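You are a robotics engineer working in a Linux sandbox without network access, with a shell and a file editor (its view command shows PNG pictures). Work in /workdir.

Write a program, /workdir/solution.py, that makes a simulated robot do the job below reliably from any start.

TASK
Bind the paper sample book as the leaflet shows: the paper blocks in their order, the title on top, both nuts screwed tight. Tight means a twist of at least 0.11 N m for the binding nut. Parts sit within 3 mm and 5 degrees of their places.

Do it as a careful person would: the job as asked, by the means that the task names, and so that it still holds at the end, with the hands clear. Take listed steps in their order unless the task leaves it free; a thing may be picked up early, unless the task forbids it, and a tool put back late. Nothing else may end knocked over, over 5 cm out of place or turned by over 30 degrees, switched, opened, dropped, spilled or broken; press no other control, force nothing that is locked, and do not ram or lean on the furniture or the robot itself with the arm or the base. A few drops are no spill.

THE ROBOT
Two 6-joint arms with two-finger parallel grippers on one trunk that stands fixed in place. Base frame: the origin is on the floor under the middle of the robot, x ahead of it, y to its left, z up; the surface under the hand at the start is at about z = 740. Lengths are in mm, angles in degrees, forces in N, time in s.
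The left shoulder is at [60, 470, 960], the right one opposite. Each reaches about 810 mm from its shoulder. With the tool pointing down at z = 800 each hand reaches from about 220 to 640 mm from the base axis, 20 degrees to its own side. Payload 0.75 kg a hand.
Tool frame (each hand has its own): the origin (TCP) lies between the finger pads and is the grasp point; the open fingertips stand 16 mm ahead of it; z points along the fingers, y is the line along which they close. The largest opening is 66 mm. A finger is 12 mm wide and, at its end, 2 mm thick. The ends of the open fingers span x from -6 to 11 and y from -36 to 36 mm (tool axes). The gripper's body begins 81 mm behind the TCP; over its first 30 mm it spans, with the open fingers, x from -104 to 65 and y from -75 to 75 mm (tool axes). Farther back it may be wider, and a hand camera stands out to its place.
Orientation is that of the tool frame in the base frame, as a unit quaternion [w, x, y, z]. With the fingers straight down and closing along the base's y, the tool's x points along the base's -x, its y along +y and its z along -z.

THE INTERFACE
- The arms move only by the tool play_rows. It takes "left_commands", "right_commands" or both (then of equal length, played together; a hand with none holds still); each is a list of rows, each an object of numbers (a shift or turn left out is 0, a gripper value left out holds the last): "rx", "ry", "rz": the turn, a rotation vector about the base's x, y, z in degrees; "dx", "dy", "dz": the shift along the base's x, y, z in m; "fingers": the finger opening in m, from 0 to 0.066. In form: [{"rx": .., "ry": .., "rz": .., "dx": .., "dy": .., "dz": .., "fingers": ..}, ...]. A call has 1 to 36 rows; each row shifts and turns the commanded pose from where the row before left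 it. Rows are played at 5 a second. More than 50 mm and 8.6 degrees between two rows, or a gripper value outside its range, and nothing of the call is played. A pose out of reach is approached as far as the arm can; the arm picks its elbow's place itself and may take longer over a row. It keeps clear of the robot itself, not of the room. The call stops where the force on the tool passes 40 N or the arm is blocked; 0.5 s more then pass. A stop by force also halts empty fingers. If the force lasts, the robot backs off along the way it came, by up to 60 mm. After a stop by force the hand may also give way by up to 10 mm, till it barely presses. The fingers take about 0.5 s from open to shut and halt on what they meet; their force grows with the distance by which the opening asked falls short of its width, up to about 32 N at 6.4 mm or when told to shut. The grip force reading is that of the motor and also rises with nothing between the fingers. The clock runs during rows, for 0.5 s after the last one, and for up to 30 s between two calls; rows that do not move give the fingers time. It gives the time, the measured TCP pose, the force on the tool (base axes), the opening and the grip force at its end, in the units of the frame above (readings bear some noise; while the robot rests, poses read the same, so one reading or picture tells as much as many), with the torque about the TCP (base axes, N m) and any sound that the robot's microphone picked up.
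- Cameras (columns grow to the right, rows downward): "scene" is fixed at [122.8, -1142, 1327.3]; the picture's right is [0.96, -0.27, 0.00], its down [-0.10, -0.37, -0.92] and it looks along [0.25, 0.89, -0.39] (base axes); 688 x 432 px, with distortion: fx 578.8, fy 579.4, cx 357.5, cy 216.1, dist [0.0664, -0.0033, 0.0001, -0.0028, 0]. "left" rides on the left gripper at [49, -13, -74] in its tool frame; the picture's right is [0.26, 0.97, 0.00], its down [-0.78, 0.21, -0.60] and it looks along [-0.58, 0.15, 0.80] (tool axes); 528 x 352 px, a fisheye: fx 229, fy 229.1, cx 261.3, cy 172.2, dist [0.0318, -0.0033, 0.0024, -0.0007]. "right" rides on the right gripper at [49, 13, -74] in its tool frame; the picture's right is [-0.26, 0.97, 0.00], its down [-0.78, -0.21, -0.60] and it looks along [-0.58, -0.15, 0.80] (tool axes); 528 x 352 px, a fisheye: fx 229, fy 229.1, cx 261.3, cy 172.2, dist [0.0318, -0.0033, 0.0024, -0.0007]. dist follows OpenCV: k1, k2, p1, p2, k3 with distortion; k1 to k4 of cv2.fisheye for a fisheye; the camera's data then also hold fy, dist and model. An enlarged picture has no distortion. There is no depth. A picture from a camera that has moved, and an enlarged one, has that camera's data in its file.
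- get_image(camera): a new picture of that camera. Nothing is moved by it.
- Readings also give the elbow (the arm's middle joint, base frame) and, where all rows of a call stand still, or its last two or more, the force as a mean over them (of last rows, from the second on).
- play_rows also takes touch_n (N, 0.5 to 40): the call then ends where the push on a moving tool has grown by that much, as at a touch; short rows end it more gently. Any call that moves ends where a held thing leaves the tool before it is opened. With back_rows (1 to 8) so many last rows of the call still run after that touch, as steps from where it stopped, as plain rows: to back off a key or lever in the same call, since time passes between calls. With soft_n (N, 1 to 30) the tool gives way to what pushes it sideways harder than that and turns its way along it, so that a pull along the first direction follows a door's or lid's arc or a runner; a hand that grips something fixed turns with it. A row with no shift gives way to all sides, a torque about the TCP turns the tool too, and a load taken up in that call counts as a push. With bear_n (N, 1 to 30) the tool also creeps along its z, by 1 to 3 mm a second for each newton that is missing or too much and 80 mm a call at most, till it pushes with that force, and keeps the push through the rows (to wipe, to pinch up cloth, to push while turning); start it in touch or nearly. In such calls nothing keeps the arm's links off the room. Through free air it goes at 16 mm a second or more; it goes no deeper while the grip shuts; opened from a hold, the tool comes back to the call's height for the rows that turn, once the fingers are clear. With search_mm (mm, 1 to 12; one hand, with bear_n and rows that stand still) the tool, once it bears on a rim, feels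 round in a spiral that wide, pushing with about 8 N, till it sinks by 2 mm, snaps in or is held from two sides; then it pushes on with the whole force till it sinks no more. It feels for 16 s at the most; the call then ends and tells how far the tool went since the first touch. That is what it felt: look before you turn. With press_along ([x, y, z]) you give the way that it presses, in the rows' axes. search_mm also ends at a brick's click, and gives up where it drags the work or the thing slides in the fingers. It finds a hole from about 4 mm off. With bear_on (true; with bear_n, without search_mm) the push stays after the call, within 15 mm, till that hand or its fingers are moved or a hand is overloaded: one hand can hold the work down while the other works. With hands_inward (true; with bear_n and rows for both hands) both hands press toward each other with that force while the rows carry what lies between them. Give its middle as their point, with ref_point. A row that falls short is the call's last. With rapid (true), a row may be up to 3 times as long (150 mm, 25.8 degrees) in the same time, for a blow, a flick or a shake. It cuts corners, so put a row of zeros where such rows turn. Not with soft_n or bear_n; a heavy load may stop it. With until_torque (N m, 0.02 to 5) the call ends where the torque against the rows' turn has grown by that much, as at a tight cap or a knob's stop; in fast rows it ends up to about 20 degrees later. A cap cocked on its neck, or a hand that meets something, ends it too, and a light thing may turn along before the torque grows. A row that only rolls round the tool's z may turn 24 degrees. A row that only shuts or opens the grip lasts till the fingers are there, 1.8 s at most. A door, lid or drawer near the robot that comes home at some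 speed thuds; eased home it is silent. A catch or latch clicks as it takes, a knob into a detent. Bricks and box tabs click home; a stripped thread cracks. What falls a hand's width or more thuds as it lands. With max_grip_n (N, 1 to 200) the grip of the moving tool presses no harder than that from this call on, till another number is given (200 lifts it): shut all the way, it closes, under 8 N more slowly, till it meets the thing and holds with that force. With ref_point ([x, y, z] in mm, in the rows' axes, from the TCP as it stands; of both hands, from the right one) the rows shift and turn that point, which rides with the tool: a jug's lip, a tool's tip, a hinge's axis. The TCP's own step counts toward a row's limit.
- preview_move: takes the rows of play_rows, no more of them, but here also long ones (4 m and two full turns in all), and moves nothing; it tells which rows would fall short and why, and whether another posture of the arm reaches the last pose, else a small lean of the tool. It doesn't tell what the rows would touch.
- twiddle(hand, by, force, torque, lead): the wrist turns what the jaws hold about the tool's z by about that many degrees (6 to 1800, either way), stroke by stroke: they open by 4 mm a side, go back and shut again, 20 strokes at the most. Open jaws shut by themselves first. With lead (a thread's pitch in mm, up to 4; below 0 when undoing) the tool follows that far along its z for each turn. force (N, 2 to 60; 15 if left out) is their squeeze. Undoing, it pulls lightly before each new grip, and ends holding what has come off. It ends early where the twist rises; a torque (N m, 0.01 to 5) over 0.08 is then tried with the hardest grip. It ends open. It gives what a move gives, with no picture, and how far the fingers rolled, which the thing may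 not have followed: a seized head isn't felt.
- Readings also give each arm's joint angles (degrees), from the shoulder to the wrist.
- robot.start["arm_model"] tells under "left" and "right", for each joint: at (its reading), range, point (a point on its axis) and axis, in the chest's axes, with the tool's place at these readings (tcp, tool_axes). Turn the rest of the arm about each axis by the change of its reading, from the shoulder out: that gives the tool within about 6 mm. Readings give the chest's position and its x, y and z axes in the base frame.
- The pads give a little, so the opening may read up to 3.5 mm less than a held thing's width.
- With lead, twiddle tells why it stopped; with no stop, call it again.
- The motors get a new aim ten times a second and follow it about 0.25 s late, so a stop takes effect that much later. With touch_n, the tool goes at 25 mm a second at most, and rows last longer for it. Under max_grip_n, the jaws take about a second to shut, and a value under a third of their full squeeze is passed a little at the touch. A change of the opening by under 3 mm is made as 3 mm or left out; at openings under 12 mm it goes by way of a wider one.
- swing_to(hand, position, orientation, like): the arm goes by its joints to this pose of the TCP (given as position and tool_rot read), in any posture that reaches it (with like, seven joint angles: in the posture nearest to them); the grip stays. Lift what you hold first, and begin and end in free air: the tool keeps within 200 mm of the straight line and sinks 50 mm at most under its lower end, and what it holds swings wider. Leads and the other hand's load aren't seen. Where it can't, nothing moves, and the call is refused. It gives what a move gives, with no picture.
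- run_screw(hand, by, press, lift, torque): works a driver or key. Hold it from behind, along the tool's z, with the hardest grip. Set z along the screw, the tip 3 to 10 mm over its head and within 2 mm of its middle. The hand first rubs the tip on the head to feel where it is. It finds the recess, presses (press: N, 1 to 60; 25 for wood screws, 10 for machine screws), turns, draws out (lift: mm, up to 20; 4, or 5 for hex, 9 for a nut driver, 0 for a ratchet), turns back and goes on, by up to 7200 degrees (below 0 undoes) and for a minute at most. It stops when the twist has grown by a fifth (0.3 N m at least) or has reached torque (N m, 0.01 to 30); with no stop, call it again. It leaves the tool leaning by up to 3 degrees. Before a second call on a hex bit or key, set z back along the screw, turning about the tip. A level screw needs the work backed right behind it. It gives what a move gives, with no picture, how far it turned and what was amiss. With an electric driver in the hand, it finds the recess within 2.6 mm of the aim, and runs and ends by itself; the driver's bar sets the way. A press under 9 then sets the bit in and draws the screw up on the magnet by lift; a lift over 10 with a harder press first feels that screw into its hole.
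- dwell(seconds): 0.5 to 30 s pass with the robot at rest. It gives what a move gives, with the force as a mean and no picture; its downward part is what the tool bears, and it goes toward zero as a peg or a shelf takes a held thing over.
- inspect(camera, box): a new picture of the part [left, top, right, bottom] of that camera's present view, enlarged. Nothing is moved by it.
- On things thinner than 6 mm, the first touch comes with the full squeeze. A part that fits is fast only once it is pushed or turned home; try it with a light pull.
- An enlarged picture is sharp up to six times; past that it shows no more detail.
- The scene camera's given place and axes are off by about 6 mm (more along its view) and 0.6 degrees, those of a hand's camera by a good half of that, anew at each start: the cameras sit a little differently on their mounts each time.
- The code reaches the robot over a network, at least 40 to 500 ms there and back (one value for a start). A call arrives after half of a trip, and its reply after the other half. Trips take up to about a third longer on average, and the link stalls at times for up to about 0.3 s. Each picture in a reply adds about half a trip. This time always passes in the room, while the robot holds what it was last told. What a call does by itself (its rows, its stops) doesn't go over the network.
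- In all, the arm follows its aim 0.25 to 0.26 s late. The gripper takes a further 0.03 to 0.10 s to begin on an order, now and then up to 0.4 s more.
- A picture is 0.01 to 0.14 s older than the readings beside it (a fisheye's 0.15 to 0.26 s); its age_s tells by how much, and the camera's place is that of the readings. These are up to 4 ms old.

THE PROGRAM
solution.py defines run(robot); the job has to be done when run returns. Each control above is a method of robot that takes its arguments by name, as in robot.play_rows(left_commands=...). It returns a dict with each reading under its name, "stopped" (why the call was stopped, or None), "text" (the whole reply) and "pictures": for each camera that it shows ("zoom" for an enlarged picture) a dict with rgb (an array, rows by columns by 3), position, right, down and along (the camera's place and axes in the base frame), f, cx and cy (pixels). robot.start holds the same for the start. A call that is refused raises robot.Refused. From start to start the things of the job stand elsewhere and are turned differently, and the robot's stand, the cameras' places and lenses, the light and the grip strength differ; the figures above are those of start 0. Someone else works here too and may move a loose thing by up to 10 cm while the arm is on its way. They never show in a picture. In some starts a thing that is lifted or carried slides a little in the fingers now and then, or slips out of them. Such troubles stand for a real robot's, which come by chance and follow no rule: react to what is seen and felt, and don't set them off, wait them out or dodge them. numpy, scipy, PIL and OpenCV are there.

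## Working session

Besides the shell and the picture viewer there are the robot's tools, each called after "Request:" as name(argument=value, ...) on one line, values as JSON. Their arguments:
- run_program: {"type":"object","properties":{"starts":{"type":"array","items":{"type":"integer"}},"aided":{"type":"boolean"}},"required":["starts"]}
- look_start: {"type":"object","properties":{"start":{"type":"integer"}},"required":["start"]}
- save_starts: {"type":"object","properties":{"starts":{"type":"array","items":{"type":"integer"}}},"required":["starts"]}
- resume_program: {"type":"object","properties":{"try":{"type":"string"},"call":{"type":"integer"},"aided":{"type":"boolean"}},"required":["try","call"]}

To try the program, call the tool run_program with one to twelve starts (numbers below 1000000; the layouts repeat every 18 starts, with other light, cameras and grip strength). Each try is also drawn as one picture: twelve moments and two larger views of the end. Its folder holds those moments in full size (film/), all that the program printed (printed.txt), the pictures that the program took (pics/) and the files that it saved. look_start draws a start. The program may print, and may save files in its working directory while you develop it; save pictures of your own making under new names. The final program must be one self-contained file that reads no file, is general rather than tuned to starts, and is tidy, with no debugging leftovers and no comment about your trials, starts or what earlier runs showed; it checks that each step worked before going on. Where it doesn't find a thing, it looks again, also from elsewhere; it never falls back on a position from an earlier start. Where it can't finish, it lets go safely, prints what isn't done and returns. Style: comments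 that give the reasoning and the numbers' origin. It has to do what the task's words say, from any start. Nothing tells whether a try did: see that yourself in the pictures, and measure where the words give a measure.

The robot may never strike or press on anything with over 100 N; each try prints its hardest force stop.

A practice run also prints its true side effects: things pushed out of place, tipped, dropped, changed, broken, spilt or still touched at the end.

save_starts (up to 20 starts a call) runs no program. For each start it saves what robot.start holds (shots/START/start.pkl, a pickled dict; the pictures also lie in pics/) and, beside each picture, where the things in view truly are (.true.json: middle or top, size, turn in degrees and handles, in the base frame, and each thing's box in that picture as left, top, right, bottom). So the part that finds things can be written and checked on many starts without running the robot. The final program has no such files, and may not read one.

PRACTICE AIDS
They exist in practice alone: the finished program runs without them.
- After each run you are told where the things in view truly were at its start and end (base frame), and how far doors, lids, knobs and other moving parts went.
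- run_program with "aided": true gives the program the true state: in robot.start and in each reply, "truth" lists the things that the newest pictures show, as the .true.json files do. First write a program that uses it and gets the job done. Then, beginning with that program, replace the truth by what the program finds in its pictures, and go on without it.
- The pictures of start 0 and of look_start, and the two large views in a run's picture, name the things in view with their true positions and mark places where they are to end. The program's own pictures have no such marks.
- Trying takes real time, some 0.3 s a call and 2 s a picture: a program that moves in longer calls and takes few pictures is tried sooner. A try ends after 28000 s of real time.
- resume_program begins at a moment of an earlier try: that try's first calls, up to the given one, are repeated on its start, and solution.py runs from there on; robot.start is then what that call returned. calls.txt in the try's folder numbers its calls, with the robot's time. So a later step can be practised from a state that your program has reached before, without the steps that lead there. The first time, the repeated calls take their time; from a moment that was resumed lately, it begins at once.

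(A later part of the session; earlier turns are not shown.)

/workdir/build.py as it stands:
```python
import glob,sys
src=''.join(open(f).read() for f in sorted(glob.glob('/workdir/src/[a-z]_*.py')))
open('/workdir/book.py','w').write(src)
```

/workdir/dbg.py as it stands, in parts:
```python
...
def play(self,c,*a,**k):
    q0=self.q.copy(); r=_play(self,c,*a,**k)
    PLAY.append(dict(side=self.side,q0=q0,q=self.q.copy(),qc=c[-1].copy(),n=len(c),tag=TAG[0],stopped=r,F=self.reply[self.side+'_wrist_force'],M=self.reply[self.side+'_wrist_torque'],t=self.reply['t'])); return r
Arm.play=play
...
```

```bash
cd /workdir; cat src/f_bind.py
```

```text
# ---------------------------------------------------------------- the layers

BOOK_YAW = -90.     # as the layers lie, holes away from the robot
EASY_STRETCH = 545.  # beyond this the arm is so straight that its height wavers by millimetres


def pinch(lean=0.):
    """The tool's pose about the middle of the fingertips' edge, its wrist leaned toward -x."""
    return turn(y=-lean) @ DOWN @ shift(-PAD_X, 0, -TIP_Z)


def inward(arm):
    """The turn from a part's frame, as it lies on the book, to one whose x points away from this arm."""
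    return turn(z=90 - 90 * arm.sign)


def both_tips(fit):
    return fit.share > .85 and min(fit.matched[fit.outline[:, 0] * side > 0].sum() for side in (-1, 1)) >= 8


class Binder(Bench):
    """Threads the layers onto the posts."""

    def choose_site(self):
        """The free place on the table that both arms reach best. It lies between the loose parts,
        for there the table is sure to go on."""
        corners = np.vstack([carry(part.pose, part.corners())[:, :2] for part in self.layers])
        self.survey(self.busy, corners[:, 0].min() - 10, corners[:, 1].mean() / 2)
        cells = np.stack(np.meshgrid(np.arange(150., 700, 5), np.arange(-300., 300, 5), TABLE), -1)[:, :, 0]
        bare = [COLOUR[name] for name in ('table', 'shaded table', 'white', 'room')]
        free = np.any([np.isin(view.sample(view.colours, view.pixels(cells), cv2.INTER_NEAREST), bare)
                       for arm, view in self.surveys], 0)
        free |= (abs(carry(inv(self.book.pose), cells)[..., :2]) < self.book.half + 25).all(2)
        free = ndimage.binary_closing(free, np.ones((2, 2)))
        hull = cv2.convexHull(corners.astype(np.float32))
        room = ndimage.binary_erosion(free, np.ones((33, 19)))      # the book, and some 18 mm all round
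        places = [p for p in cells[room] if cv2.pointPolygonTest(hull, p[:2].tolist(), False) > 0]
        if not places:
            raise Trouble('there is no room for the book between the boards')
        best = min(places, key=lambda p: max(np.linalg.norm(p - arm.shoulder) for arm in self.arms))
        self.site = lying(*best, BOOK_YAW)

    def locate(self, thing, arm):
        """Measures the thing from where the hand is; if it has gone, looks for it and returns False."""
        before, level = thing.pose, 1 if thing is self.book else 12
        if not self.sight(arm, thing, level):
            self.find(thing, len(self.surveys), level)
            return False
        return (abs(difference(thing.pose, before)) < (20, 20, 8, 5, 5, 10)).all()

    def plan_carry(self):
        """A grip on a post, and the way along which it brings the book nearest to the site."""
        book, start = self.book, self.book.pose
        lift = 0 if book.layers else 30         # with paper on it, it is too heavy for one post, and slides
        holes = [hole for hole, nut in zip(HOLES, book.nuts) if nut is None]
        swing = wrap(BOOK_YAW - yaw_of(start))
        for share, lean in product((1, .5, 0), (0, 12, 24, 36)):
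            count = int(abs(share * swing) // 30) + 2
            way = [lying(*start[:2, 3] + t * (self.site - start)[:2, 3], start[2, 3] + lift, yaw_of(start) + t * share * swing)
                   for t in np.linspace(0, 1, count)]
            plans = []
            for arm, hole, yaw in product(self.arms, holes, range(0, 360, 30)):
                grip = shift(*hole, max(POST_TOP - 24, book.top + 2 + lean / 12)) @ turn(z=yaw) @ pinch(lean)
                stretch = max(arm.stretch(T @ grip) for T in way)
                if stretch < REACH - 15:
                    joints = [arm.joints_for(T @ grip) for T in (start, shift(z=50) @ start, *way)]
                    if all(q is not None for q in joints) and abs(np.diff(joints, axis=0)).max() < 90:
                        plans.append((stretch + abs(np.array(joints)[:, 5]).max() / 2, arm, grip, way))
            if plans:
                return min(plans, key=lambda plan: plan[0])[1:]
        raise Trouble('the back cover is out of reach')

    def place_book(self, tolerance=(30, 30, 15)):
        """Brings the back cover to the site, for neither arm reaches far past the middle."""
        book = self.book
        for _ in range(10):
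            if (abs(difference(self.site, book.pose)[[0, 1, 5]]) < tolerance).all():
                return
            arm = self.plan_carry()[0]
            self.go(arm, self.overlook(arm, carry(book.pose, (0, 0, 20)), 220))
            if not self.locate(book, arm):
                continue
            planned, grip, way = self.plan_carry()
            if planned is not arm:
                continue
            self.go(arm, shift(z=45) @ book.pose @ grip)
            arm.fingers(36)
            arm.move(shift(z=20) @ book.pose @ grip, 10)
            arm.move(book.pose @ grip, 10)
            with suppress(Slipped):
                if arm.close_on(book, 2 * POST_RADIUS):
                    for T in way:
                        arm.move(T @ inv(arm.held), 20)
                    book.pose = lying(*way[-1][:2, 3], book.pose[2, 3], yaw_of(way[-1]))
                    if not book.layers:
                        self.set_down(arm, book.pose)
            self.withdraw(arm, 36, 50)
            self.go(arm, self.overlook(arm, carry(book.pose, (0, 0, 20)), 220))
            self.locate(book, arm)
        raise Trouble('the back cover cannot be brought within reach of both arms')

    @staticmethod
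    def set_down(arm, place, beyond=3):
        """Lowers the load onto its place; the command goes a little farther, to be sure it rests."""
        arm.move(shift(z=10) @ place @ inv(arm.held), 8)
        arm.move(shift(z=-beyond) @ place @ inv(arm.held), 5)
        arm.load.pose = place

    def withdraw(self, arm, opening, height):
        arm.let_go(opening)
        arm.move(self.leaned(arm, shift(z=height) @ arm.tool()), 15)
        if opening < OPEN:
            arm.fingers(OPEN)

    def plan_grip(self, part):
        """The arm, and its pose in the part's frame: across the part's width, the camera toward the
        other arm. To spare reach the hand leans toward its own side, and if need be toward the robot."""
        sink = max(.5, 6.5 - part.thickness)     # how far the fingertips stand below the part's underside
        over_posts = shift(z=POST_TOP) @ self.book.pose
        choices = [(lean, 0, 0) for lean in range(0, 26, 5)] + [(25, 15, 0), (25, 15, 3), (28, 30, 5), (32, 35, 6), (32, 45, 9)]
        for arm in sorted(self.arms, key=lambda arm: np.linalg.norm(arm.shoulder - part.pose[:3, 3])):
            for lean, along, roll in choices:
                grip = shift(z=-sink) @ turn(x=roll) @ inward(arm) @ shift(x=-along) @ pinch(lean)
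                easy = arm.stretch(over_posts @ grip) < EASY_STRETCH or lean >= 25
                if (easy and arm.stretch(part.pose @ grip) < REACH - 8
                        and arm.can_reach(over_posts @ grip, part.pose @ grip, shift(z=45) @ part.pose @ grip)):
                    return arm, grip
        raise Trouble(f'the {part.name} is out of reach')

    @staticmethod
    def take(arm, part, grip):
        """Goes down round the part from just above it and shuts the fingers. Tells whether they hold it."""
        for height in (28, 14, 0):
            arm.move(shift(z=height) @ part.pose @ grip, 8)
        print('  pick miss', difference(part.pose @ grip, arm.tool()))
        return arm.close_on(part, 2 * part.half[1])

    def pick(self, part):
        for aside in (0, 0, 0, 12, -12, 24, -24):      # a rib or a neighbour may be in a finger's way
            arm, grip = self.plan_grip(part)
            grip = shift(x=aside) @ grip
            self.go(arm, shift(z=45) @ part.pose @ grip)
            if not self.locate(part, arm) or not arm.can_reach(part.pose @ grip):
                continue
            if self.take(arm, part, grip):
                return arm, grip
            self.withdraw(arm, OPEN, 45)
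        raise Trouble(f'the {part.name} cannot be picked up')

    @staticmethod
    def measure_load(arm, view):
        """Finds how the part lies in the fingers now. Tells whether it could."""
        part, expected = arm.load, arm.tool() @ arm.held
        for slides in ([(0, 0)], product((0, -12, 12), (0, -12, 12))):
            fit = max((Fit(view, expected @ shift(x=x) @ turn(y=pitch), part.outline, (6, 3, 4, 5, 8, 3), 4)
                       for x, pitch in slides), key=lambda fit: fit.matched.sum())
            if fit.share > .8:
                print('  held change', to_vector(inv(expected) @ fit.pose), 'share %.2f' % fit.share)
                arm.held = inv(arm.tool()) @ fit.pose
                view.hide(fit.pose, part.corners() * 1.03)
                return True
        print('  load not made out', fit.share)

    def aim_at_posts(self, arm):
        """Holds the part beside the posts' tips, so that one picture shows both. Tells whether it did."""
        book, part = self.book, arm.load
        for along, back in ((26, 19.5), (26, 22), (32, 17), (32, 25)):
            beside = book.pose @ shift(along * arm.sign, -back, POST_TOP + 13) @ inv(arm.held)
            self.go(arm, self.leaned(arm, beside, most=10), TABLE + POST_TOP + 12)
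            view = arm.look(np.vstack([carry(arm.tool() @ arm.held, part.corners() * 1.1), carry(book.pose, book.corners())]),
                            at_load=True)
            if not self.measure_load(arm, view):
                continue
            for x, y in product((0, -7, 7), repeat=2):      # a try that failed may have pushed the book
                rough = Fit(view, book.pose @ shift(x, y), book.outline, (5, 5, 2, .5, .5, 4), 4)
                fit = Fit(view, rough.pose, book.tips, (2, 2, 2, .3, .3, 2), 1.5)
                if both_tips(fit):
                    print('  tips', to_vector(inv(book.pose) @ fit.pose), 'share %.2f %.2f vis %.2f' % (rough.share, fit.share, fit.visible.mean()))
                    book.pose = fit.pose
                    return True
            print('  no tips')

    def slide_down(self, arm):
        """Lowers the part along the posts. Returns how far below their tips it has got."""
        depth = arm.lower(self.book.pose @ shift(z=POST_TOP), arm.held, .6, POST_TOP - self.book.top - .5)
        print('  lower %.1f short' % (POST_TOP - self.book.top - depth), ' '.join('%.0f/%.1f' % t[:2] + 'S' * int(t[3]) for t in arm.trace), 'push %.1f' % arm.trace[-1][2])
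        return depth

    def thread(self, arm):
        """Threads the part in the hand onto the posts and down to the stack. Tells whether it has."""
        arm.move(self.leaned(arm, shift(z=20) @ arm.tool()), 8)
        for _ in range(8):
            if not self.aim_at_posts(arm):
                break
            arm.move(self.book.pose @ shift(z=POST_TOP + 7) @ inv(arm.held), 10)
            if self.slide_down(arm) > 5:       # more than the fingers and the arm give when it rests on the tips
                arm.load.pose = arm.tool() @ arm.held
                return True
            arm.move(shift(z=14) @ arm.tool(), 8)

    def view_book(self, arm):
        """Brings the camera over the book, whose length then runs down the picture."""
        self.go(arm, self.overlook(arm, carry(self.book.pose, (0, 0, self.book.top)), 195,
                                   yaw_of(self.book.pose @ inward(arm)), slant=.3))

    def check_book(self, arm):
        """Each arm has its own small errors, so it measures the book for itself."""
        for _ in range(4):
            if self.book.seen_by is arm:
                return
            self.view_book(arm)
            if not self.locate(self.book, arm):
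                self.book.seen_by = None
            self.place_book()
        raise Trouble('the book cannot be measured')

    def gap_below(self, arm, part):
        """How far above the stack the part is, if both posts go through it; else None."""
        book = self.book
        if np.linalg.norm(part.pose[:2, 3] - book.pose[:2, 3]) > 60:
            return None
        self.view_book(arm)
        view = arm.look(carry(book.pose, book.corners() * (1.25, 1.5, 1)))
        part.on_book = True
        for part.floor in (TABLE + book.top, TABLE + (book.top + POST_TOP) / 2):
            layer = next(filter(None, (part.measure(view, blob, 12) for blob in part.spot(view)[:2])), None)
            if layer:
                break
        part.on_book, part.floor = False, RISER
        if not layer:
            return None
        part.pose = layer.pose
        T = part.pose @ turn(z=180 * (abs(wrap(yaw_of(part.pose) - yaw_of(book.pose))) > 90))
        x, y, z = carry(T, (*HOLES.mean(0), 0))
        foot = min(POST_TOP - 5, z - book.pose[2, 3] + part.thickness)
        posts = Fit(view, lying(x, y, book.pose[2, 3], yaw_of(T)) @ shift(*-HOLES.mean(0)),
                    lambda eye: book.tips(eye, foot), (1, 1, 3, .3, .3, 1), 2)
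        if both_tips(posts):
            book.pose, book.seen_by = posts.pose, arm
        holes = carry(inv(book.pose) @ T, np.c_[HOLES, (0, 0)])
        print('  gaps', holes[:, 2] - book.top, 'off', (holes[:, :2] - HOLES).ravel(), 'shares %.2f %.2f' % (layer.share, posts.share), to_vector(posts.pose), 'tilt %.1f' % tilt_of(T))
        if abs(holes[:, :2] - HOLES).max() < 7 and holes[:, 2].max() < POST_TOP - 2:
            part.pose = T
            return holes[:, 2].max() - book.top

    def add_layer(self, part):
        book = self.book
        self.check_book(self.plan_grip(part)[0])
        for _ in range(8):
            arm, grip = self.pick(part)
            lost = False
            with suppress(Slipped):
                lost = not self.thread(arm)
                if lost:        # back to where it lay, to have a free view of the book
                    self.go(arm, shift(z=25) @ part.pose @ inv(arm.held))
                    self.set_down(arm, part.pose)
            for _ in range(5):
                self.withdraw(arm, OPEN, max(20, TRAVEL - arm.tool()[2, 3] + TIP_Z))
                gap = self.gap_below(arm, part)
                if gap is None:
                    break
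                if gap < 3.5:       # seated ones read within 2 mm, jammed ones over 5
                    return book.add(part)
                self.go(arm, shift(z=45) @ part.pose @ grip)
                with suppress(Slipped):
                    if self.take(arm, part, grip):
                        self.slide_down(arm)
            else:
                break
            if lost:
                book.seen_by = None
                self.check_book(arm)
            self.find(part, len(self.surveys), 12)
        raise Trouble(f'the {part.name} is not down on the stack')
```

```bash
cd /workdir; cat src/g_nuts.py
```

```text
# ---------------------------------------------------------------- the nuts

# A nut in the tool frame: by the axis that the hand rolls about (the pads begin just behind it),
# its underside a little ahead of the fingertips.
NUT_HELD = shift(1, 0, TIP_Z - 3.7) @ DOWN
NUT_WIDTH, NUT_OPENING = 20., 34.
MOST_LEAN = 30          # beyond this the gripper's body comes down to the height of the boards
LOW_TRAVEL = TABLE + POST_TOP + 12
STROKE = (45., 165.)    # the last joint's angles between which the hand keeps clear of the other one
TIGHT = .11             # N m


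def post_of(arm):
    return int(arm.sign > 0)


class Fastener(Binder):
    """Screws the nuts on. Each arm does the post on its own side while the other holds the book."""

    def choose_shelves(self):
        """For each arm a clear place to put a nut down: on its board, between the two nearest parts."""
        self.shelves = {}
        for arm in self.arms:
            places = sorted((part.pose[:2, 3] for part in self.layers), key=lambda p: np.linalg.norm(p - arm.shoulder[:2]))
            self.shelves[arm] = (*np.mean(places[:2], 0), BOARD)

    def find_nut(self, nut, since=0):
        known = len(self.surveys)

        def recognise(view):
            places = [blob.centre for blob in nut.spot(view)]
            if len(self.surveys) > known and view is self.surveys[-1][1]:       # the hand is there now
                for place in places:
                    nut.pose = shift(*place, BOARD + nut.top)
                    if self.sight(self.busy, nut):
                        return nut.pose, []
            return None, places
        nut.on_book, nut.floor = False, BOARD
        nut.pose = self.search(nut, recognise, since)

    def nut_on_book(self, arm, nut):
        """Looks for the nut on top of the book. Returns its place in the book's frame, or None."""
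        book = self.book
        self.view_book(arm)
        view = arm.look(carry(book.pose, book.corners() * (1.15, 1.3, 1)))
        nut.on_book, nut.floor = True, book.pose[2, 3] + book.top
        for fit in filter(None, (nut.measure(view, blob) for blob in nut.spot(view))):
            place = carry(inv(book.pose), fit.pose[:3, 3])
            done = [np.linalg.norm(place[:2] - hole) < 12 for hole, height in zip(HOLES, book.nuts) if height]
            print('  on book', place, '%.2f' % fit.share)
            if place[2] > book.top - 5 and not any(done):
                nut.pose = fit.pose
                return place

    @staticmethod
    def nut_grips(arm, nut):
        """The poses at which this arm can take the nut across its rim, as nearly along its bore as may be."""
        flat, grips = tilt_of(nut.pose) < 1, []
        facing = np.degrees(np.arctan2(nut.pose[1, 2], nut.pose[0, 2]))
        yaws = range(0, 360, 30) if flat else (facing, facing + 180)       # the fingers close level
        for yaw, lean in product(yaws, range(-MOST_LEAN, MOST_LEAN + 1, 5)):
            grip = lying(*nut.pose[:3, 3], yaw) @ turn(y=-lean) @ inv(NUT_HELD)
            if lean or not flat:    # in the middle of the pads, their lower corner off the ground
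                grip = shift(z=flat * 4 * np.sin(np.radians(abs(lean)))) @ grip @ shift(x=NUT_HELD[0, 3] - PAD_X)
            if arm.stretch(grip) < REACH - 8 and arm.can_reach(grip, grip @ shift(z=-40)):
                grips.append((tilt_of(inv(nut.pose) @ grip), grip))
        least = min((askew for askew, grip in grips), default=0)
        return sorted((grip for askew, grip in grips if askew < least + 3), key=lambda grip: abs(arm.joints_for(grip)[5]))

    def pick_nut(self, arm, nut, attempt):
        """Each attempt comes at it with the hand turned another way. Tells whether it holds the nut."""
        grips, before = self.nut_grips(arm, nut), nut.pose
        grip = grips[3 * attempt % len(grips)]
        self.go(arm, grip @ shift(z=-40))
        arm.fingers(NUT_OPENING + 4)
        if not self.sight(arm, nut) or tilt_of(inv(before) @ nut.pose) > 15 or not self.nut_grips(arm, nut):
            return False
        print('  nut', nut.pose[:3, 3], nut.pose[:3, 2], 'moved', nut.pose[:3, 3] - before[:3, 3])
        grip = min(self.nut_grips(arm, nut), key=lambda other: abs(difference(other, grip)[3:]).sum())
        for height in (24, 12, 0):
            arm.move(grip @ shift(z=-height), 8)
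        print('  nut miss', difference(grip, arm.tool()), 'lean %.0f' % tilt_of(grip))
        if arm.tool()[2, 3] - grip[2, 3] < 4.5 and arm.close_on(nut, NUT_WIDTH):
            arm.move(self.leaned(arm, shift(z=15) @ arm.tool()), 8)
            return True
        self.withdraw(arm, NUT_OPENING + 4, 30)

    def lay_flat(self, arm, place):
        """Puts the nut down there, as nearly flat as the hand can; the rest of the way it tips by itself."""
        held, plans = arm.held, []
        for yaw, lean in product(range(0, 360, 30), range(-MOST_LEAN - 5, MOST_LEAN + 1, 5)):
            T = lying(*place, yaw) @ turn(y=-lean) @ DOWN @ shift(*-held[:3, 3])
            tilt = np.radians(tilt_of(T @ held))
            T = shift(z=5 * np.cos(tilt) + 9.5 * np.sin(tilt)) @ T      # its lowest edge is on the ground
            if arm.stretch(T) < REACH - 15 and arm.can_reach(T, self.leaned(arm, shift(z=30) @ T)):
                plans.append((np.degrees(tilt) + abs(lean) / 10 + abs(arm.joints_for(T) - arm.q)[5] / 50, T))
        if not plans:
            raise Trouble('there is no place to put the nut down')
        T = min(plans, key=lambda plan: plan[0])[1]
        print('  lay tilt %.0f lean %.0f' % (tilt_of(T @ held), tilt_of(T)))
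        self.go(arm, self.leaned(arm, shift(z=30) @ T), LOW_TRAVEL)
        self.set_down(arm, T @ held, 1)
        self.withdraw(arm, NUT_OPENING + 4, 30)

    def aim_nut(self, arm):
        """Holds the nut beside its post, so that one picture shows both. Tells whether it did."""
        book, nut, hole = self.book, arm.load, HOLES[post_of(arm)]
        for back in (18, 24):
            tip = book.pose @ shift(*hole, POST_TOP) @ inward(arm)
            self.go(arm, lying(*tip[:3, 3], yaw_of(tip)) @ shift(-back, 0, 12) @ inv(NUT_HELD), LOW_TRAVEL - 6)
            around = carry(tip, [(x, y, -10) for x, y in product((-25, 25), repeat=2)])
            view = arm.look(np.vstack([carry(arm.tool() @ arm.held, nut.corners()), around]), at_load=True)
            fit = max((Fit(view, arm.tool() @ shift(x, 0, z) @ arm.held, nut.outline, (3, 3, 3, 8, 8, .1), 2.5)
                       for x, z in product((0, -3, 3), (0, 4))), key=lambda fit: fit.matched.sum())
            print('  held', carry(inv(arm.tool()), fit.pose[:3, 3]), 'tilt %.1f share %.2f' % (tilt_of(inv(arm.tool()) @ fit.pose), fit.share))
            if fit.share < .8:
                continue
            arm.held = inv(arm.tool()) @ fit.pose
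            view.hide(fit.pose, nut.corners())
            for x, y in product((0, -7, 7), repeat=2):
                rough = Fit(view, book.pose @ shift(x, y), book.outline, (5, 5, 2, .5, .5, 4), 4)
                post = Fit(view, rough.pose @ shift(*hole), lambda eye: post_outline(eye, (0, 0), book.top),
                           (1, 1, .3, .2, .2, .1), 1.2)
                if rough.share > .75 and post.share > .8 and post.visible.mean() > .7:
                    print('  rough', to_vector(inv(book.pose) @ rough.pose), '%.2f' % rough.share, 'post', to_vector(inv(rough.pose @ shift(*hole)) @ post.pose)[:3], '%.2f' % post.share)
                    book.pose = post.pose @ shift(*-hole)
                    return True
            print('  no post')

    def set_nut_on(self, arm):
        """Slips the nut over its post's tip and lets go. Tells whether it has."""
        for _ in range(6):
            if not self.aim_nut(arm) or tilt_of(inv(arm.held)) > 15:
                return False
            mouth = arm.held @ shift(z=-arm.load.top)
            gate = lying(*carry(self.book.pose, (*HOLES[post_of(arm)], POST_TOP)), yaw_of(arm.tool() @ mouth))
            arm.move(shift(z=7) @ gate @ inv(mouth), 10)
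            depth = arm.lower(gate, mouth, .5, 7)
            print('  nut depth %.1f' % depth, ' '.join('%.0f/%.1f' % t[:2] for t in arm.trace), 'push %.1f' % arm.trace[-1][2])
            if depth > 2.8:     # it slides on by 4.6 mm before the thread begins
                arm.relax()
                self.withdraw(arm, NUT_OPENING, 30)
                return True
            arm.move(shift(z=14) @ arm.tool(), 8)

    def bring_nut(self, arm, nut):
        """Gets the nut onto this arm's post. One that it cannot take upright is first laid flat near by."""
        book, post = self.book, post_of(arm)
        for attempt in range(12):
            self.check_book(arm)
            taker = arm if self.nut_grips(arm, nut) else self.other(arm)
            if not self.nut_grips(taker, nut):
                raise Trouble('a nut is out of reach')
            near_book = False
            try:
                if not self.pick_nut(taker, nut, attempt):
                    near_book = nut.on_book
                elif taker is not arm:      # both arms reach the table just beyond the book
                    self.lay_flat(taker, (*carry(book.pose, (0, 75, 0))[:2], TABLE))
                elif tilt_of(arm.held) > 3:
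                    self.lay_flat(arm, self.shelves[arm])
                elif self.set_nut_on(arm):
                    near_book = True
                else:
                    self.lay_flat(arm, self.shelves[arm])
                    book.seen_by = None
            except Slipped as slip:
                print(' ', slip)
                near_book = True
            place = self.nut_on_book(arm, nut) if near_book else None
            if place is None:
                self.find_nut(nut, len(self.surveys))
            elif np.linalg.norm(place[:2] - HOLES[post]) < 7 and tilt_of(nut.pose) < 1:
                book.nuts[post] = place[2]
                return
        raise Trouble('a nut cannot be set on its post')

    def hold_book(self, arm):
        """Pins the book with the shut fingertips at this arm's end, the hand leaned out of the other's way."""
        book = self.book
        book.seen_by = None
        self.check_book(arm)
        spot = book.pose @ shift(0, -10, book.top) @ inward(arm) @ shift(x=-52) @ pinch(40)
        self.go(arm, shift(z=30) @ spot)
        arm.fingers(0)
        arm.move(shift(z=12) @ spot, 8)
        for depth in (6, 9, 12):
            arm.move(shift(z=-depth) @ spot, 5)
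            print('  hold', difference(spot, arm.tool())[:3], arm.reply[arm.side + '_wrist_force'])
            if arm.reply[arm.side + '_wrist_force'][2] > 9:     # 13 N has been seen to hold it well
                return
        raise Trouble('the book cannot be held')

    def reach_round(self, arm, nut, start):
        """Sees to it that the open fingers stand round the nut, their tips just off the cover."""
        for _ in range(5):
            if not self.sight(arm, nut) and not self.sight(arm, nut, margin=45):
                raise Trouble('the nut is not to be seen on its post')
            seat = np.r_[nut.pose[:2, 3], nut.floor + nut.top]
            miss = carry(inv(arm.tool() @ NUT_HELD), seat)
            print('  round', nut.pose[:3, 3] - (0, 0, nut.floor + nut.top), 'miss', miss)
            if arm.anchored and (abs(miss) < (2.2, 3, 2.2)).all():
                return
            goal = lying(*seat, yaw_of(arm.tool(np.r_[arm.q[:5], start]))) @ inv(NUT_HELD)
            if not arm.anchored:
                arm.move(self.leaned(arm, shift(z=40) @ arm.tool()), 15)
                arm.anchor()
            arm.move(shift(z=max(14, arm.tool()[2, 3] - goal[2, 3] - 8)) @ goal, 10)
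            arm.move(shift(z=9) @ goal, 10)
            arm.lower(shift(z=4) @ goal, np.eye(4), .8, 3)
            arm.relax()
        raise Trouble('the fingers cannot be set round the nut')

    @staticmethod
    def stroke(arm, start, end):
        """One turn of the wrist and back. Returns the twist that it met; None if it lost the nut."""
        def twist():
            return arm.reply[arm.side + '_wrist_torque'][2]
        steps = np.linspace(end - np.sign(end - start) * 20, end, 9)
        stopped, twists = arm.roll(steps[0], 0), [twist()]
        if twists[0] > TIGHT / 2:       # single readings scatter by 0.025 N m, so several are taken
            twists = []
            for angle in steps[1:]:
                stopped = stopped or arm.roll(angle)
                twists.append(twist())
        holds = abs(arm.opening - NUT_WIDTH) < 3
        arm.fingers(NUT_OPENING) if stopped else arm.roll(start, NUT_OPENING)
        print('  %.3f/%d' % (np.mean(twists), len(twists)), end='')
        return np.mean(twists) if holds and not stopped else None

    def tighten(self, arm, nut):
        """Screws the nut down. Only the last joint moves, so the nut keeps to its axis by itself.

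        The twist grows to about 0.09 N m over the last half turn; then the nut stops dead and the
        pads slide on it, at 0.12 to 0.16 N m, which works it out of them unless they are set anew.
        """
        holder, (start, end) = self.other(arm), STROKE[::-arm.sign]
        yaw = yaw_of(self.book.pose @ inward(arm))
        self.hold_book(holder)
        self.travel(arm, lying(*nut.pose[:3, 3], yaw) @ shift(z=28) @ inv(NUT_HELD))
        arm.roll(start, NUT_OPENING)
        twist, proofs = None, 0
        for count in range(45):     # six turns take 22 strokes
            if twist is None or twist > TIGHT / 2 or count % 6 == 0:
                self.reach_round(arm, nut, start)
            twist = self.stroke(arm, start, end)
            proofs += twist is not None and twist >= TIGHT
            if proofs >= 2 and twist is not None:
                break
        seated = self.sight(arm, nut) and nut.pose[2, 3] < nut.floor + nut.top + 2
        print('\n  proofs', proofs, 'gap %.1f' % (nut.pose[2, 3] - nut.floor - nut.top), 'grip', arm.reply[arm.side + '_gripper_force'])
        for each in (arm, holder):
            each.move(self.leaned(each, shift(z=40) @ each.tool()), 15)
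            each.fingers(OPEN)
            self.park(each)
        self.busy = None
        self.book.nuts[post_of(arm)], self.book.seen_by = self.book.top + nut.top, None
        if proofs < 2 or not seated:
            raise Trouble(f'the {arm.side} nut is not known to be tight')

    def add_nut(self):
        nut = Nut()
        self.find_nut(nut)
        arm = min((arm for arm in self.arms if self.book.nuts[post_of(arm)] is None),
                  key=lambda arm: np.linalg.norm(arm.shoulder - nut.pose[:3, 3]))
        self.check_book(arm)
        if arm.stretch(self.book.pose @ shift(*HOLES[post_of(arm)], POST_TOP + 12) @ inv(NUT_HELD)) > REACH - 10:
            self.place_book((6, 6, 6))
        self.bring_nut(arm, nut)
        self.tighten(arm, nut)
```

```bash
cd /workdir; sed -i 's/qc=c\[-1\].copy(),/qc=c[-1].copy() if len(c) else None,/' dbg.py; python build.py; cat dev.py d13.py d19.py
```

```text
import pickle,json,sys,time
sys.path.insert(0,'/workdir')
from plot import grid,plot
from book import *
np.set_printoptions(precision=2,suppress=True,linewidth=200)
class Fake:
    def __init__(s,st): s.start=st
def truth(s):
    d={}
    for c in ('left','right','scene'):
        e={}
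        for t in json.load(open(f'/workdir/shots/{s%18}/pics/000_{c}.true.json'))['things']: e.setdefault(t['name'],[]).append(t)
        for k in e:
            if len(e[k])>len(d.get(k,[])): d[k]=e[k]
    return d
def view_of(a,l):
    v=View(l['pic'],a.tool(l['q'])@a.mount,a.mount,l['opening']); v.q=l['q']; return v
def draw(v,pts=(),k=1,cols=((0,0,255),(0,255,0),(255,0,0)),mask=False):
    im=v.rgb[:,:,::-1].copy()
    if mask: im[v.clear==0]=im[v.clear==0]//2+np.uint8([60,0,0])
    im=cv2.resize(im,None,fx=k,fy=k,interpolation=cv2.INTER_CUBIC)
    for P,c in zip(pts,cols):
        if len(P):
            for u in v.pixels(P):
                if abs(u).max()<5000: cv2.circle(im,tuple(int(x) for x in (u+.5)*k),1,c,-1)
    return im
def drawfit(f,k=1):
    P=carry(f.pose,f.outline[:,:3]); return draw(f.view,[P[~f.matched&f.visible],P[f.matched],P[~f.visible]],k)
def sheet(ims,n,size=400):
    out=[]
    for i in ims:
        k=size/max(i.shape[:2]); i=cv2.resize(i,None,fx=k,fy=k,interpolation=cv2.INTER_AREA); out.append(np.pad(i,((0,size-i.shape[0]),(0,size-i.shape[1]),(0,0))))
    cv2.imwrite('/workdir/view/a.png',grid(out,n))
def V(l):
    v=View(l['pic'],l['camera'],l['mount'],l['opening']); v.q=l['q']; return v
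from dev import *
import glob
run=sys.argv[1]; D=pickle.load(open(run+'/log.pkl','rb')); L=D['log']
a,b=int(sys.argv[2]),int(sys.argv[3])
print(len(L))
ims=[]
for k in list(range(len(L)))[a:b if b else None]:
    l=L[k]; im=draw(V(l),mask=True); cv2.putText(im,f"{k} {l['side']} {l['tag']}",(5,20),0,.7,(0,0,255),2); ims.append(im)
sheet(ims,int(sys.argv[4]) if len(sys.argv)>4 else 4,int(sys.argv[5]) if len(sys.argv)>5 else 360)
from dev import *
L=[l for l in pickle.load(open(sys.argv[1]+'/log.pkl','rb'))['log'] if l['pic'].get('model')!='fisheye' and l['tag'].startswith('nut')]
n=Nut(); ims=[]
for l in L:
    v=V(l); t=time.time(); bs=n.spot(v)
    for b in bs[:1]:
        f=n.measure(v,b)
        if f is None: print('none',b.centre,b.area); ims.append(draw(v)); continue
        print(b.area,'%.2f'%b.grounded,f.pose[:3,3],f.pose[:3,2],'tilt %.1f share %.2f ov %.2f  %.1fs'%(tilt_of(f.pose),f.share,f.overlap,time.time()-t))
        u=v.pixels(f.pose[:3,3]).astype(int)*3; r=240; im=np.pad(drawfit(f,3),((r,r),(r,r),(0,0))); ims.append(im[u[1]:u[1]+2*r,u[0]:u[0]+2*r])
    if not bs: print('no blob'); ims.append(draw(v))
sheet(ims,4,400)
```

Request:
resume_program(try="023_start1", call=400)

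```text
start 1: the program ran to its end; ended at 904 s after 220 calls; force stops 0; side effects: none; picture: runs/036_start1/film.png
truly, at the start (base frame, mm): back cover middle [487.0, 40.0, 768.0], turned -125.0 degrees; blue paper block middle [482.0, -239.0, 760.0], turned -90.0 degrees; green paper block middle [401.0, 361.0, 760.0], turned -92.0 degrees; yellow paper block middle [591.0, 355.0, 760.0], turned -95.0 degrees; pink paper block middle [387.0, -240.0, 760.0], turned -90.0 degrees; white paper block middle [496.0, 358.0, 760.0], turned -92.0 degrees; front cover middle [577.0, -238.0, 757.0], turned -92.0 degrees; binding nut middle [463.0, 214.0, 750.0], turned 179.0 degrees; binding nut middle [594.0, -119.0, 753.0], turned 71.0 degrees; cover board middle [472.0, -229.0, 748.0], turned -89.0 degrees; paper board middle [485.0, 348.0, 748.0], turned -92.0 degrees
truly, at the end (base frame, mm): back cover middle [380.0, -24.0, 768.0], turned -84.0 degrees; blue paper block middle [379.0, -24.0, 747.0], turned -84.0 degrees; green paper block middle [380.0, -24.0, 755.0], turned -84.0 degrees; yellow paper block middle [379.0, -24.0, 763.0], turned -84.0 degrees; pink paper block middle [380.0, -24.0, 771.0], turned -84.0 degrees; white paper block middle [379.0, -24.0, 779.0], turned -84.0 degrees; front cover middle [380.0, -24.0, 784.0], turned -84.0 degrees; binding nut middle [463.0, 214.0, 750.0], turned 179.0 degrees; binding nut middle [402.0, -62.0, 792.0], turned -36.0 degrees; cover board middle [472.0, -229.0, 748.0], turned -89.0 degrees; paper board middle [485.0, 348.0, 748.0], turned -92.0 degrees; sample book leaflet middle [808.0, 101.0, 873.0], turned -94.0 degrees
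  nut [ 599.1  -112.58  752.34] [0. 0. 1.] moved [-0.48 -0.14 -0.29]
  nut miss [-0.21  0.07 -0.23 -0.12 -0.22 -0.05] lean 20
  lay tilt 0 lean 20
  nut [ 437.69 -233.69  752.45] [0. 0. 1.] moved [-1.32 -0.1   1.88]
  nut miss [-0.26  0.55  0.12  0.07  0.06  0.01] lean 0
  held [ 1.47 -0.1  13.07] tilt 0.5 share 1.00
  rough [-0.29  1.46  0.34  0.08  0.06 -0.58] 0.95 post [-0.07 -0.43  0.02] 1.00
  nut depth 5.4 7/3.2 7/1.4 7/1.2 7/1.2 7/1.1 7/1.0 7/0.9 7/0.8 7/0.8 7/1.4 6/0.6 6/1.0 7/0.2 7/0.1 5/0.2 4/0.2 1/0.1 -1/0.9 -3/1.0 -5/1.0 -5/0.7 -5/0.6 -5/0.3 -5/0.3 push 9.6
  on book [39.64 17.83 56.  ] 1.00
  hold [-3.24  4.49 -3.05] [-5.9, 5.0, 13.1]
  round [389.05 -50.81  -2.16] miss [-13.37   4.29 -25.9 ]
  round [387.48 -51.31  -0.57] miss [ 0.57 -0.73  0.84]
  0.030/1  0.019/8  0.040/1  0.024/8  0.030/1  0.050/1  round [398.44 -53.73  -5.53] miss [-7.07 -0.58  0.55]
  round [396.75 -53.91  -3.67] miss [ 2.1   0.04 -1.48]
  0.050/1  0.010/1  0.010/1  0.000/1  0.030/1  0.020/1  round [405.62 -55.03  -5.37] miss [-8.01  1.93 -1.12]
  round [402.48 -54.27  -3.92] miss [ 2.17 -2.67 -0.55]
  0.030/1  0.000/1  0.000/1  0.000/1  0.010/1  0.020/1  round [410.66 -57.94  -2.13] miss [-5.4   0.65  0.57]
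  round [405.5  -56.58   0.42] miss [ 3.78 -2.64 -1.85]
  round [410.45 -58.1   -2.08] miss [-6.48  0.57  0.75]
  round [409.84 -57.58  -1.54] miss [ 0.05 -2.96 -4.03]
  round [410.17 -57.79  -2.01] miss [-3.36 -1.61 -1.03]
Traceback (most recent call last):
  File "solution.py", line 11, in run
    TAG[0]='nut%d'%k; b.add_nut(); save(b,'nut%d'%k); print('nut done',calls())
                      ~~~~~~~~~^^
  File "/workdir/book.py", line 1423, in add_nut
    self.tighten(arm, nut)
    ~~~~~~~~~~~~^^^^^^^^^^
  File "/workdir/book.py", line 1398, in tighten
    self.reach_round(arm, nut, start)
    ~~~~~~~~~~~~~~~~^^^^^^^^^^^^^^^^^
  File "/workdir/book.py", line 1365, in reach_round
    raise Trouble('the fingers cannot be set round the nut')
book.Trouble: the fingers cannot be set round the nut
```

```bash
cd /workdir; cat runs/036_start1/printed.txt; ls runs/036_start1 runs/036_start1/film; OMP_NUM_THREADS=1 timeout 200 python d13.py runs/036_start1 0 0 6 300
```

```text
  nut [ 599.1  -112.58  752.34] [0. 0. 1.] moved [-0.48 -0.14 -0.29]
  nut miss [-0.21  0.07 -0.23 -0.12 -0.22 -0.05] lean 20
  lay tilt 0 lean 20
  nut [ 437.69 -233.69  752.45] [0. 0. 1.] moved [-1.32 -0.1   1.88]
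  nut miss [-0.26  0.55  0.12  0.07  0.06  0.01] lean 0
  held [ 1.47 -0.1  13.07] tilt 0.5 share 1.00
  rough [-0.29  1.46  0.34  0.08  0.06 -0.58] 0.95 post [-0.07 -0.43  0.02] 1.00
  nut depth 5.4 7/3.2 7/1.4 7/1.2 7/1.2 7/1.1 7/1.0 7/0.9 7/0.8 7/0.8 7/1.4 6/0.6 6/1.0 7/0.2 7/0.1 5/0.2 4/0.2 1/0.1 -1/0.9 -3/1.0 -5/1.0 -5/0.7 -5/0.6 -5/0.3 -5/0.3 push 9.6
  on book [39.64 17.83 56.  ] 1.00
  hold [-3.24  4.49 -3.05] [-5.9, 5.0, 13.1]
  round [389.05 -50.81  -2.16] miss [-13.37   4.29 -25.9 ]
  round [387.48 -51.31  -0.57] miss [ 0.57 -0.73  0.84]
  0.030/1  0.019/8  0.040/1  0.024/8  0.030/1  0.050/1  round [398.44 -53.73  -5.53] miss [-7.07 -0.58  0.55]
  round [396.75 -53.91  -3.67] miss [ 2.1   0.04 -1.48]
  0.050/1  0.010/1  0.010/1  0.000/1  0.030/1  0.020/1  round [405.62 -55.03  -5.37] miss [-8.01  1.93 -1.12]
  round [402.48 -54.27  -3.92] miss [ 2.17 -2.67 -0.55]
  0.030/1  0.000/1  0.000/1  0.000/1  0.010/1  0.020/1  round [410.66 -57.94  -2.13] miss [-5.4   0.65  0.57]
  round [405.5  -56.58   0.42] miss [ 3.78 -2.64 -1.85]
  round [410.45 -58.1   -2.08] miss [-6.48  0.57  0.75]
  round [409.84 -57.58  -1.54] miss [ 0.05 -2.96 -4.03]
  round [410.17 -57.79  -2.01] miss [-3.36 -1.61 -1.03]
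Traceback (most recent call last):
  File "solution.py", line 11, in run
    TAG[0]='nut%d'%k; b.add_nut(); save(b,'nut%d'%k); print('nut done',calls())
                      ~~~~~~~~~^^
  File "/workdir/book.py", line 1423, in add_nut
    self.tighten(arm, nut)
    ~~~~~~~~~~~~^^^^^^^^^^
  File "/workdir/book.py", line 1398, in tighten
    self.reach_round(arm, nut, start)
    ~~~~~~~~~~~~~~~~^^^^^^^^^^^^^^^^^
  File "/workdir/book.py", line 1365, in reach_round
    raise Trouble('the fingers cannot be set round the nut')
book.Trouble: the fingers cannot be set round the nut
runs/036_start1:
calls.txt
film
film.png
log.pkl
pics
printed.txt
solution.py

runs/036_start1/film:
00_598s.png
01_631s.png
02_631s.png
03_665s.png
04_705s.png
05_742s.png
06_742s.png
07_782s.png
08_824s.png
09_867s.png
10_867s.png
11_904s.png
20
```

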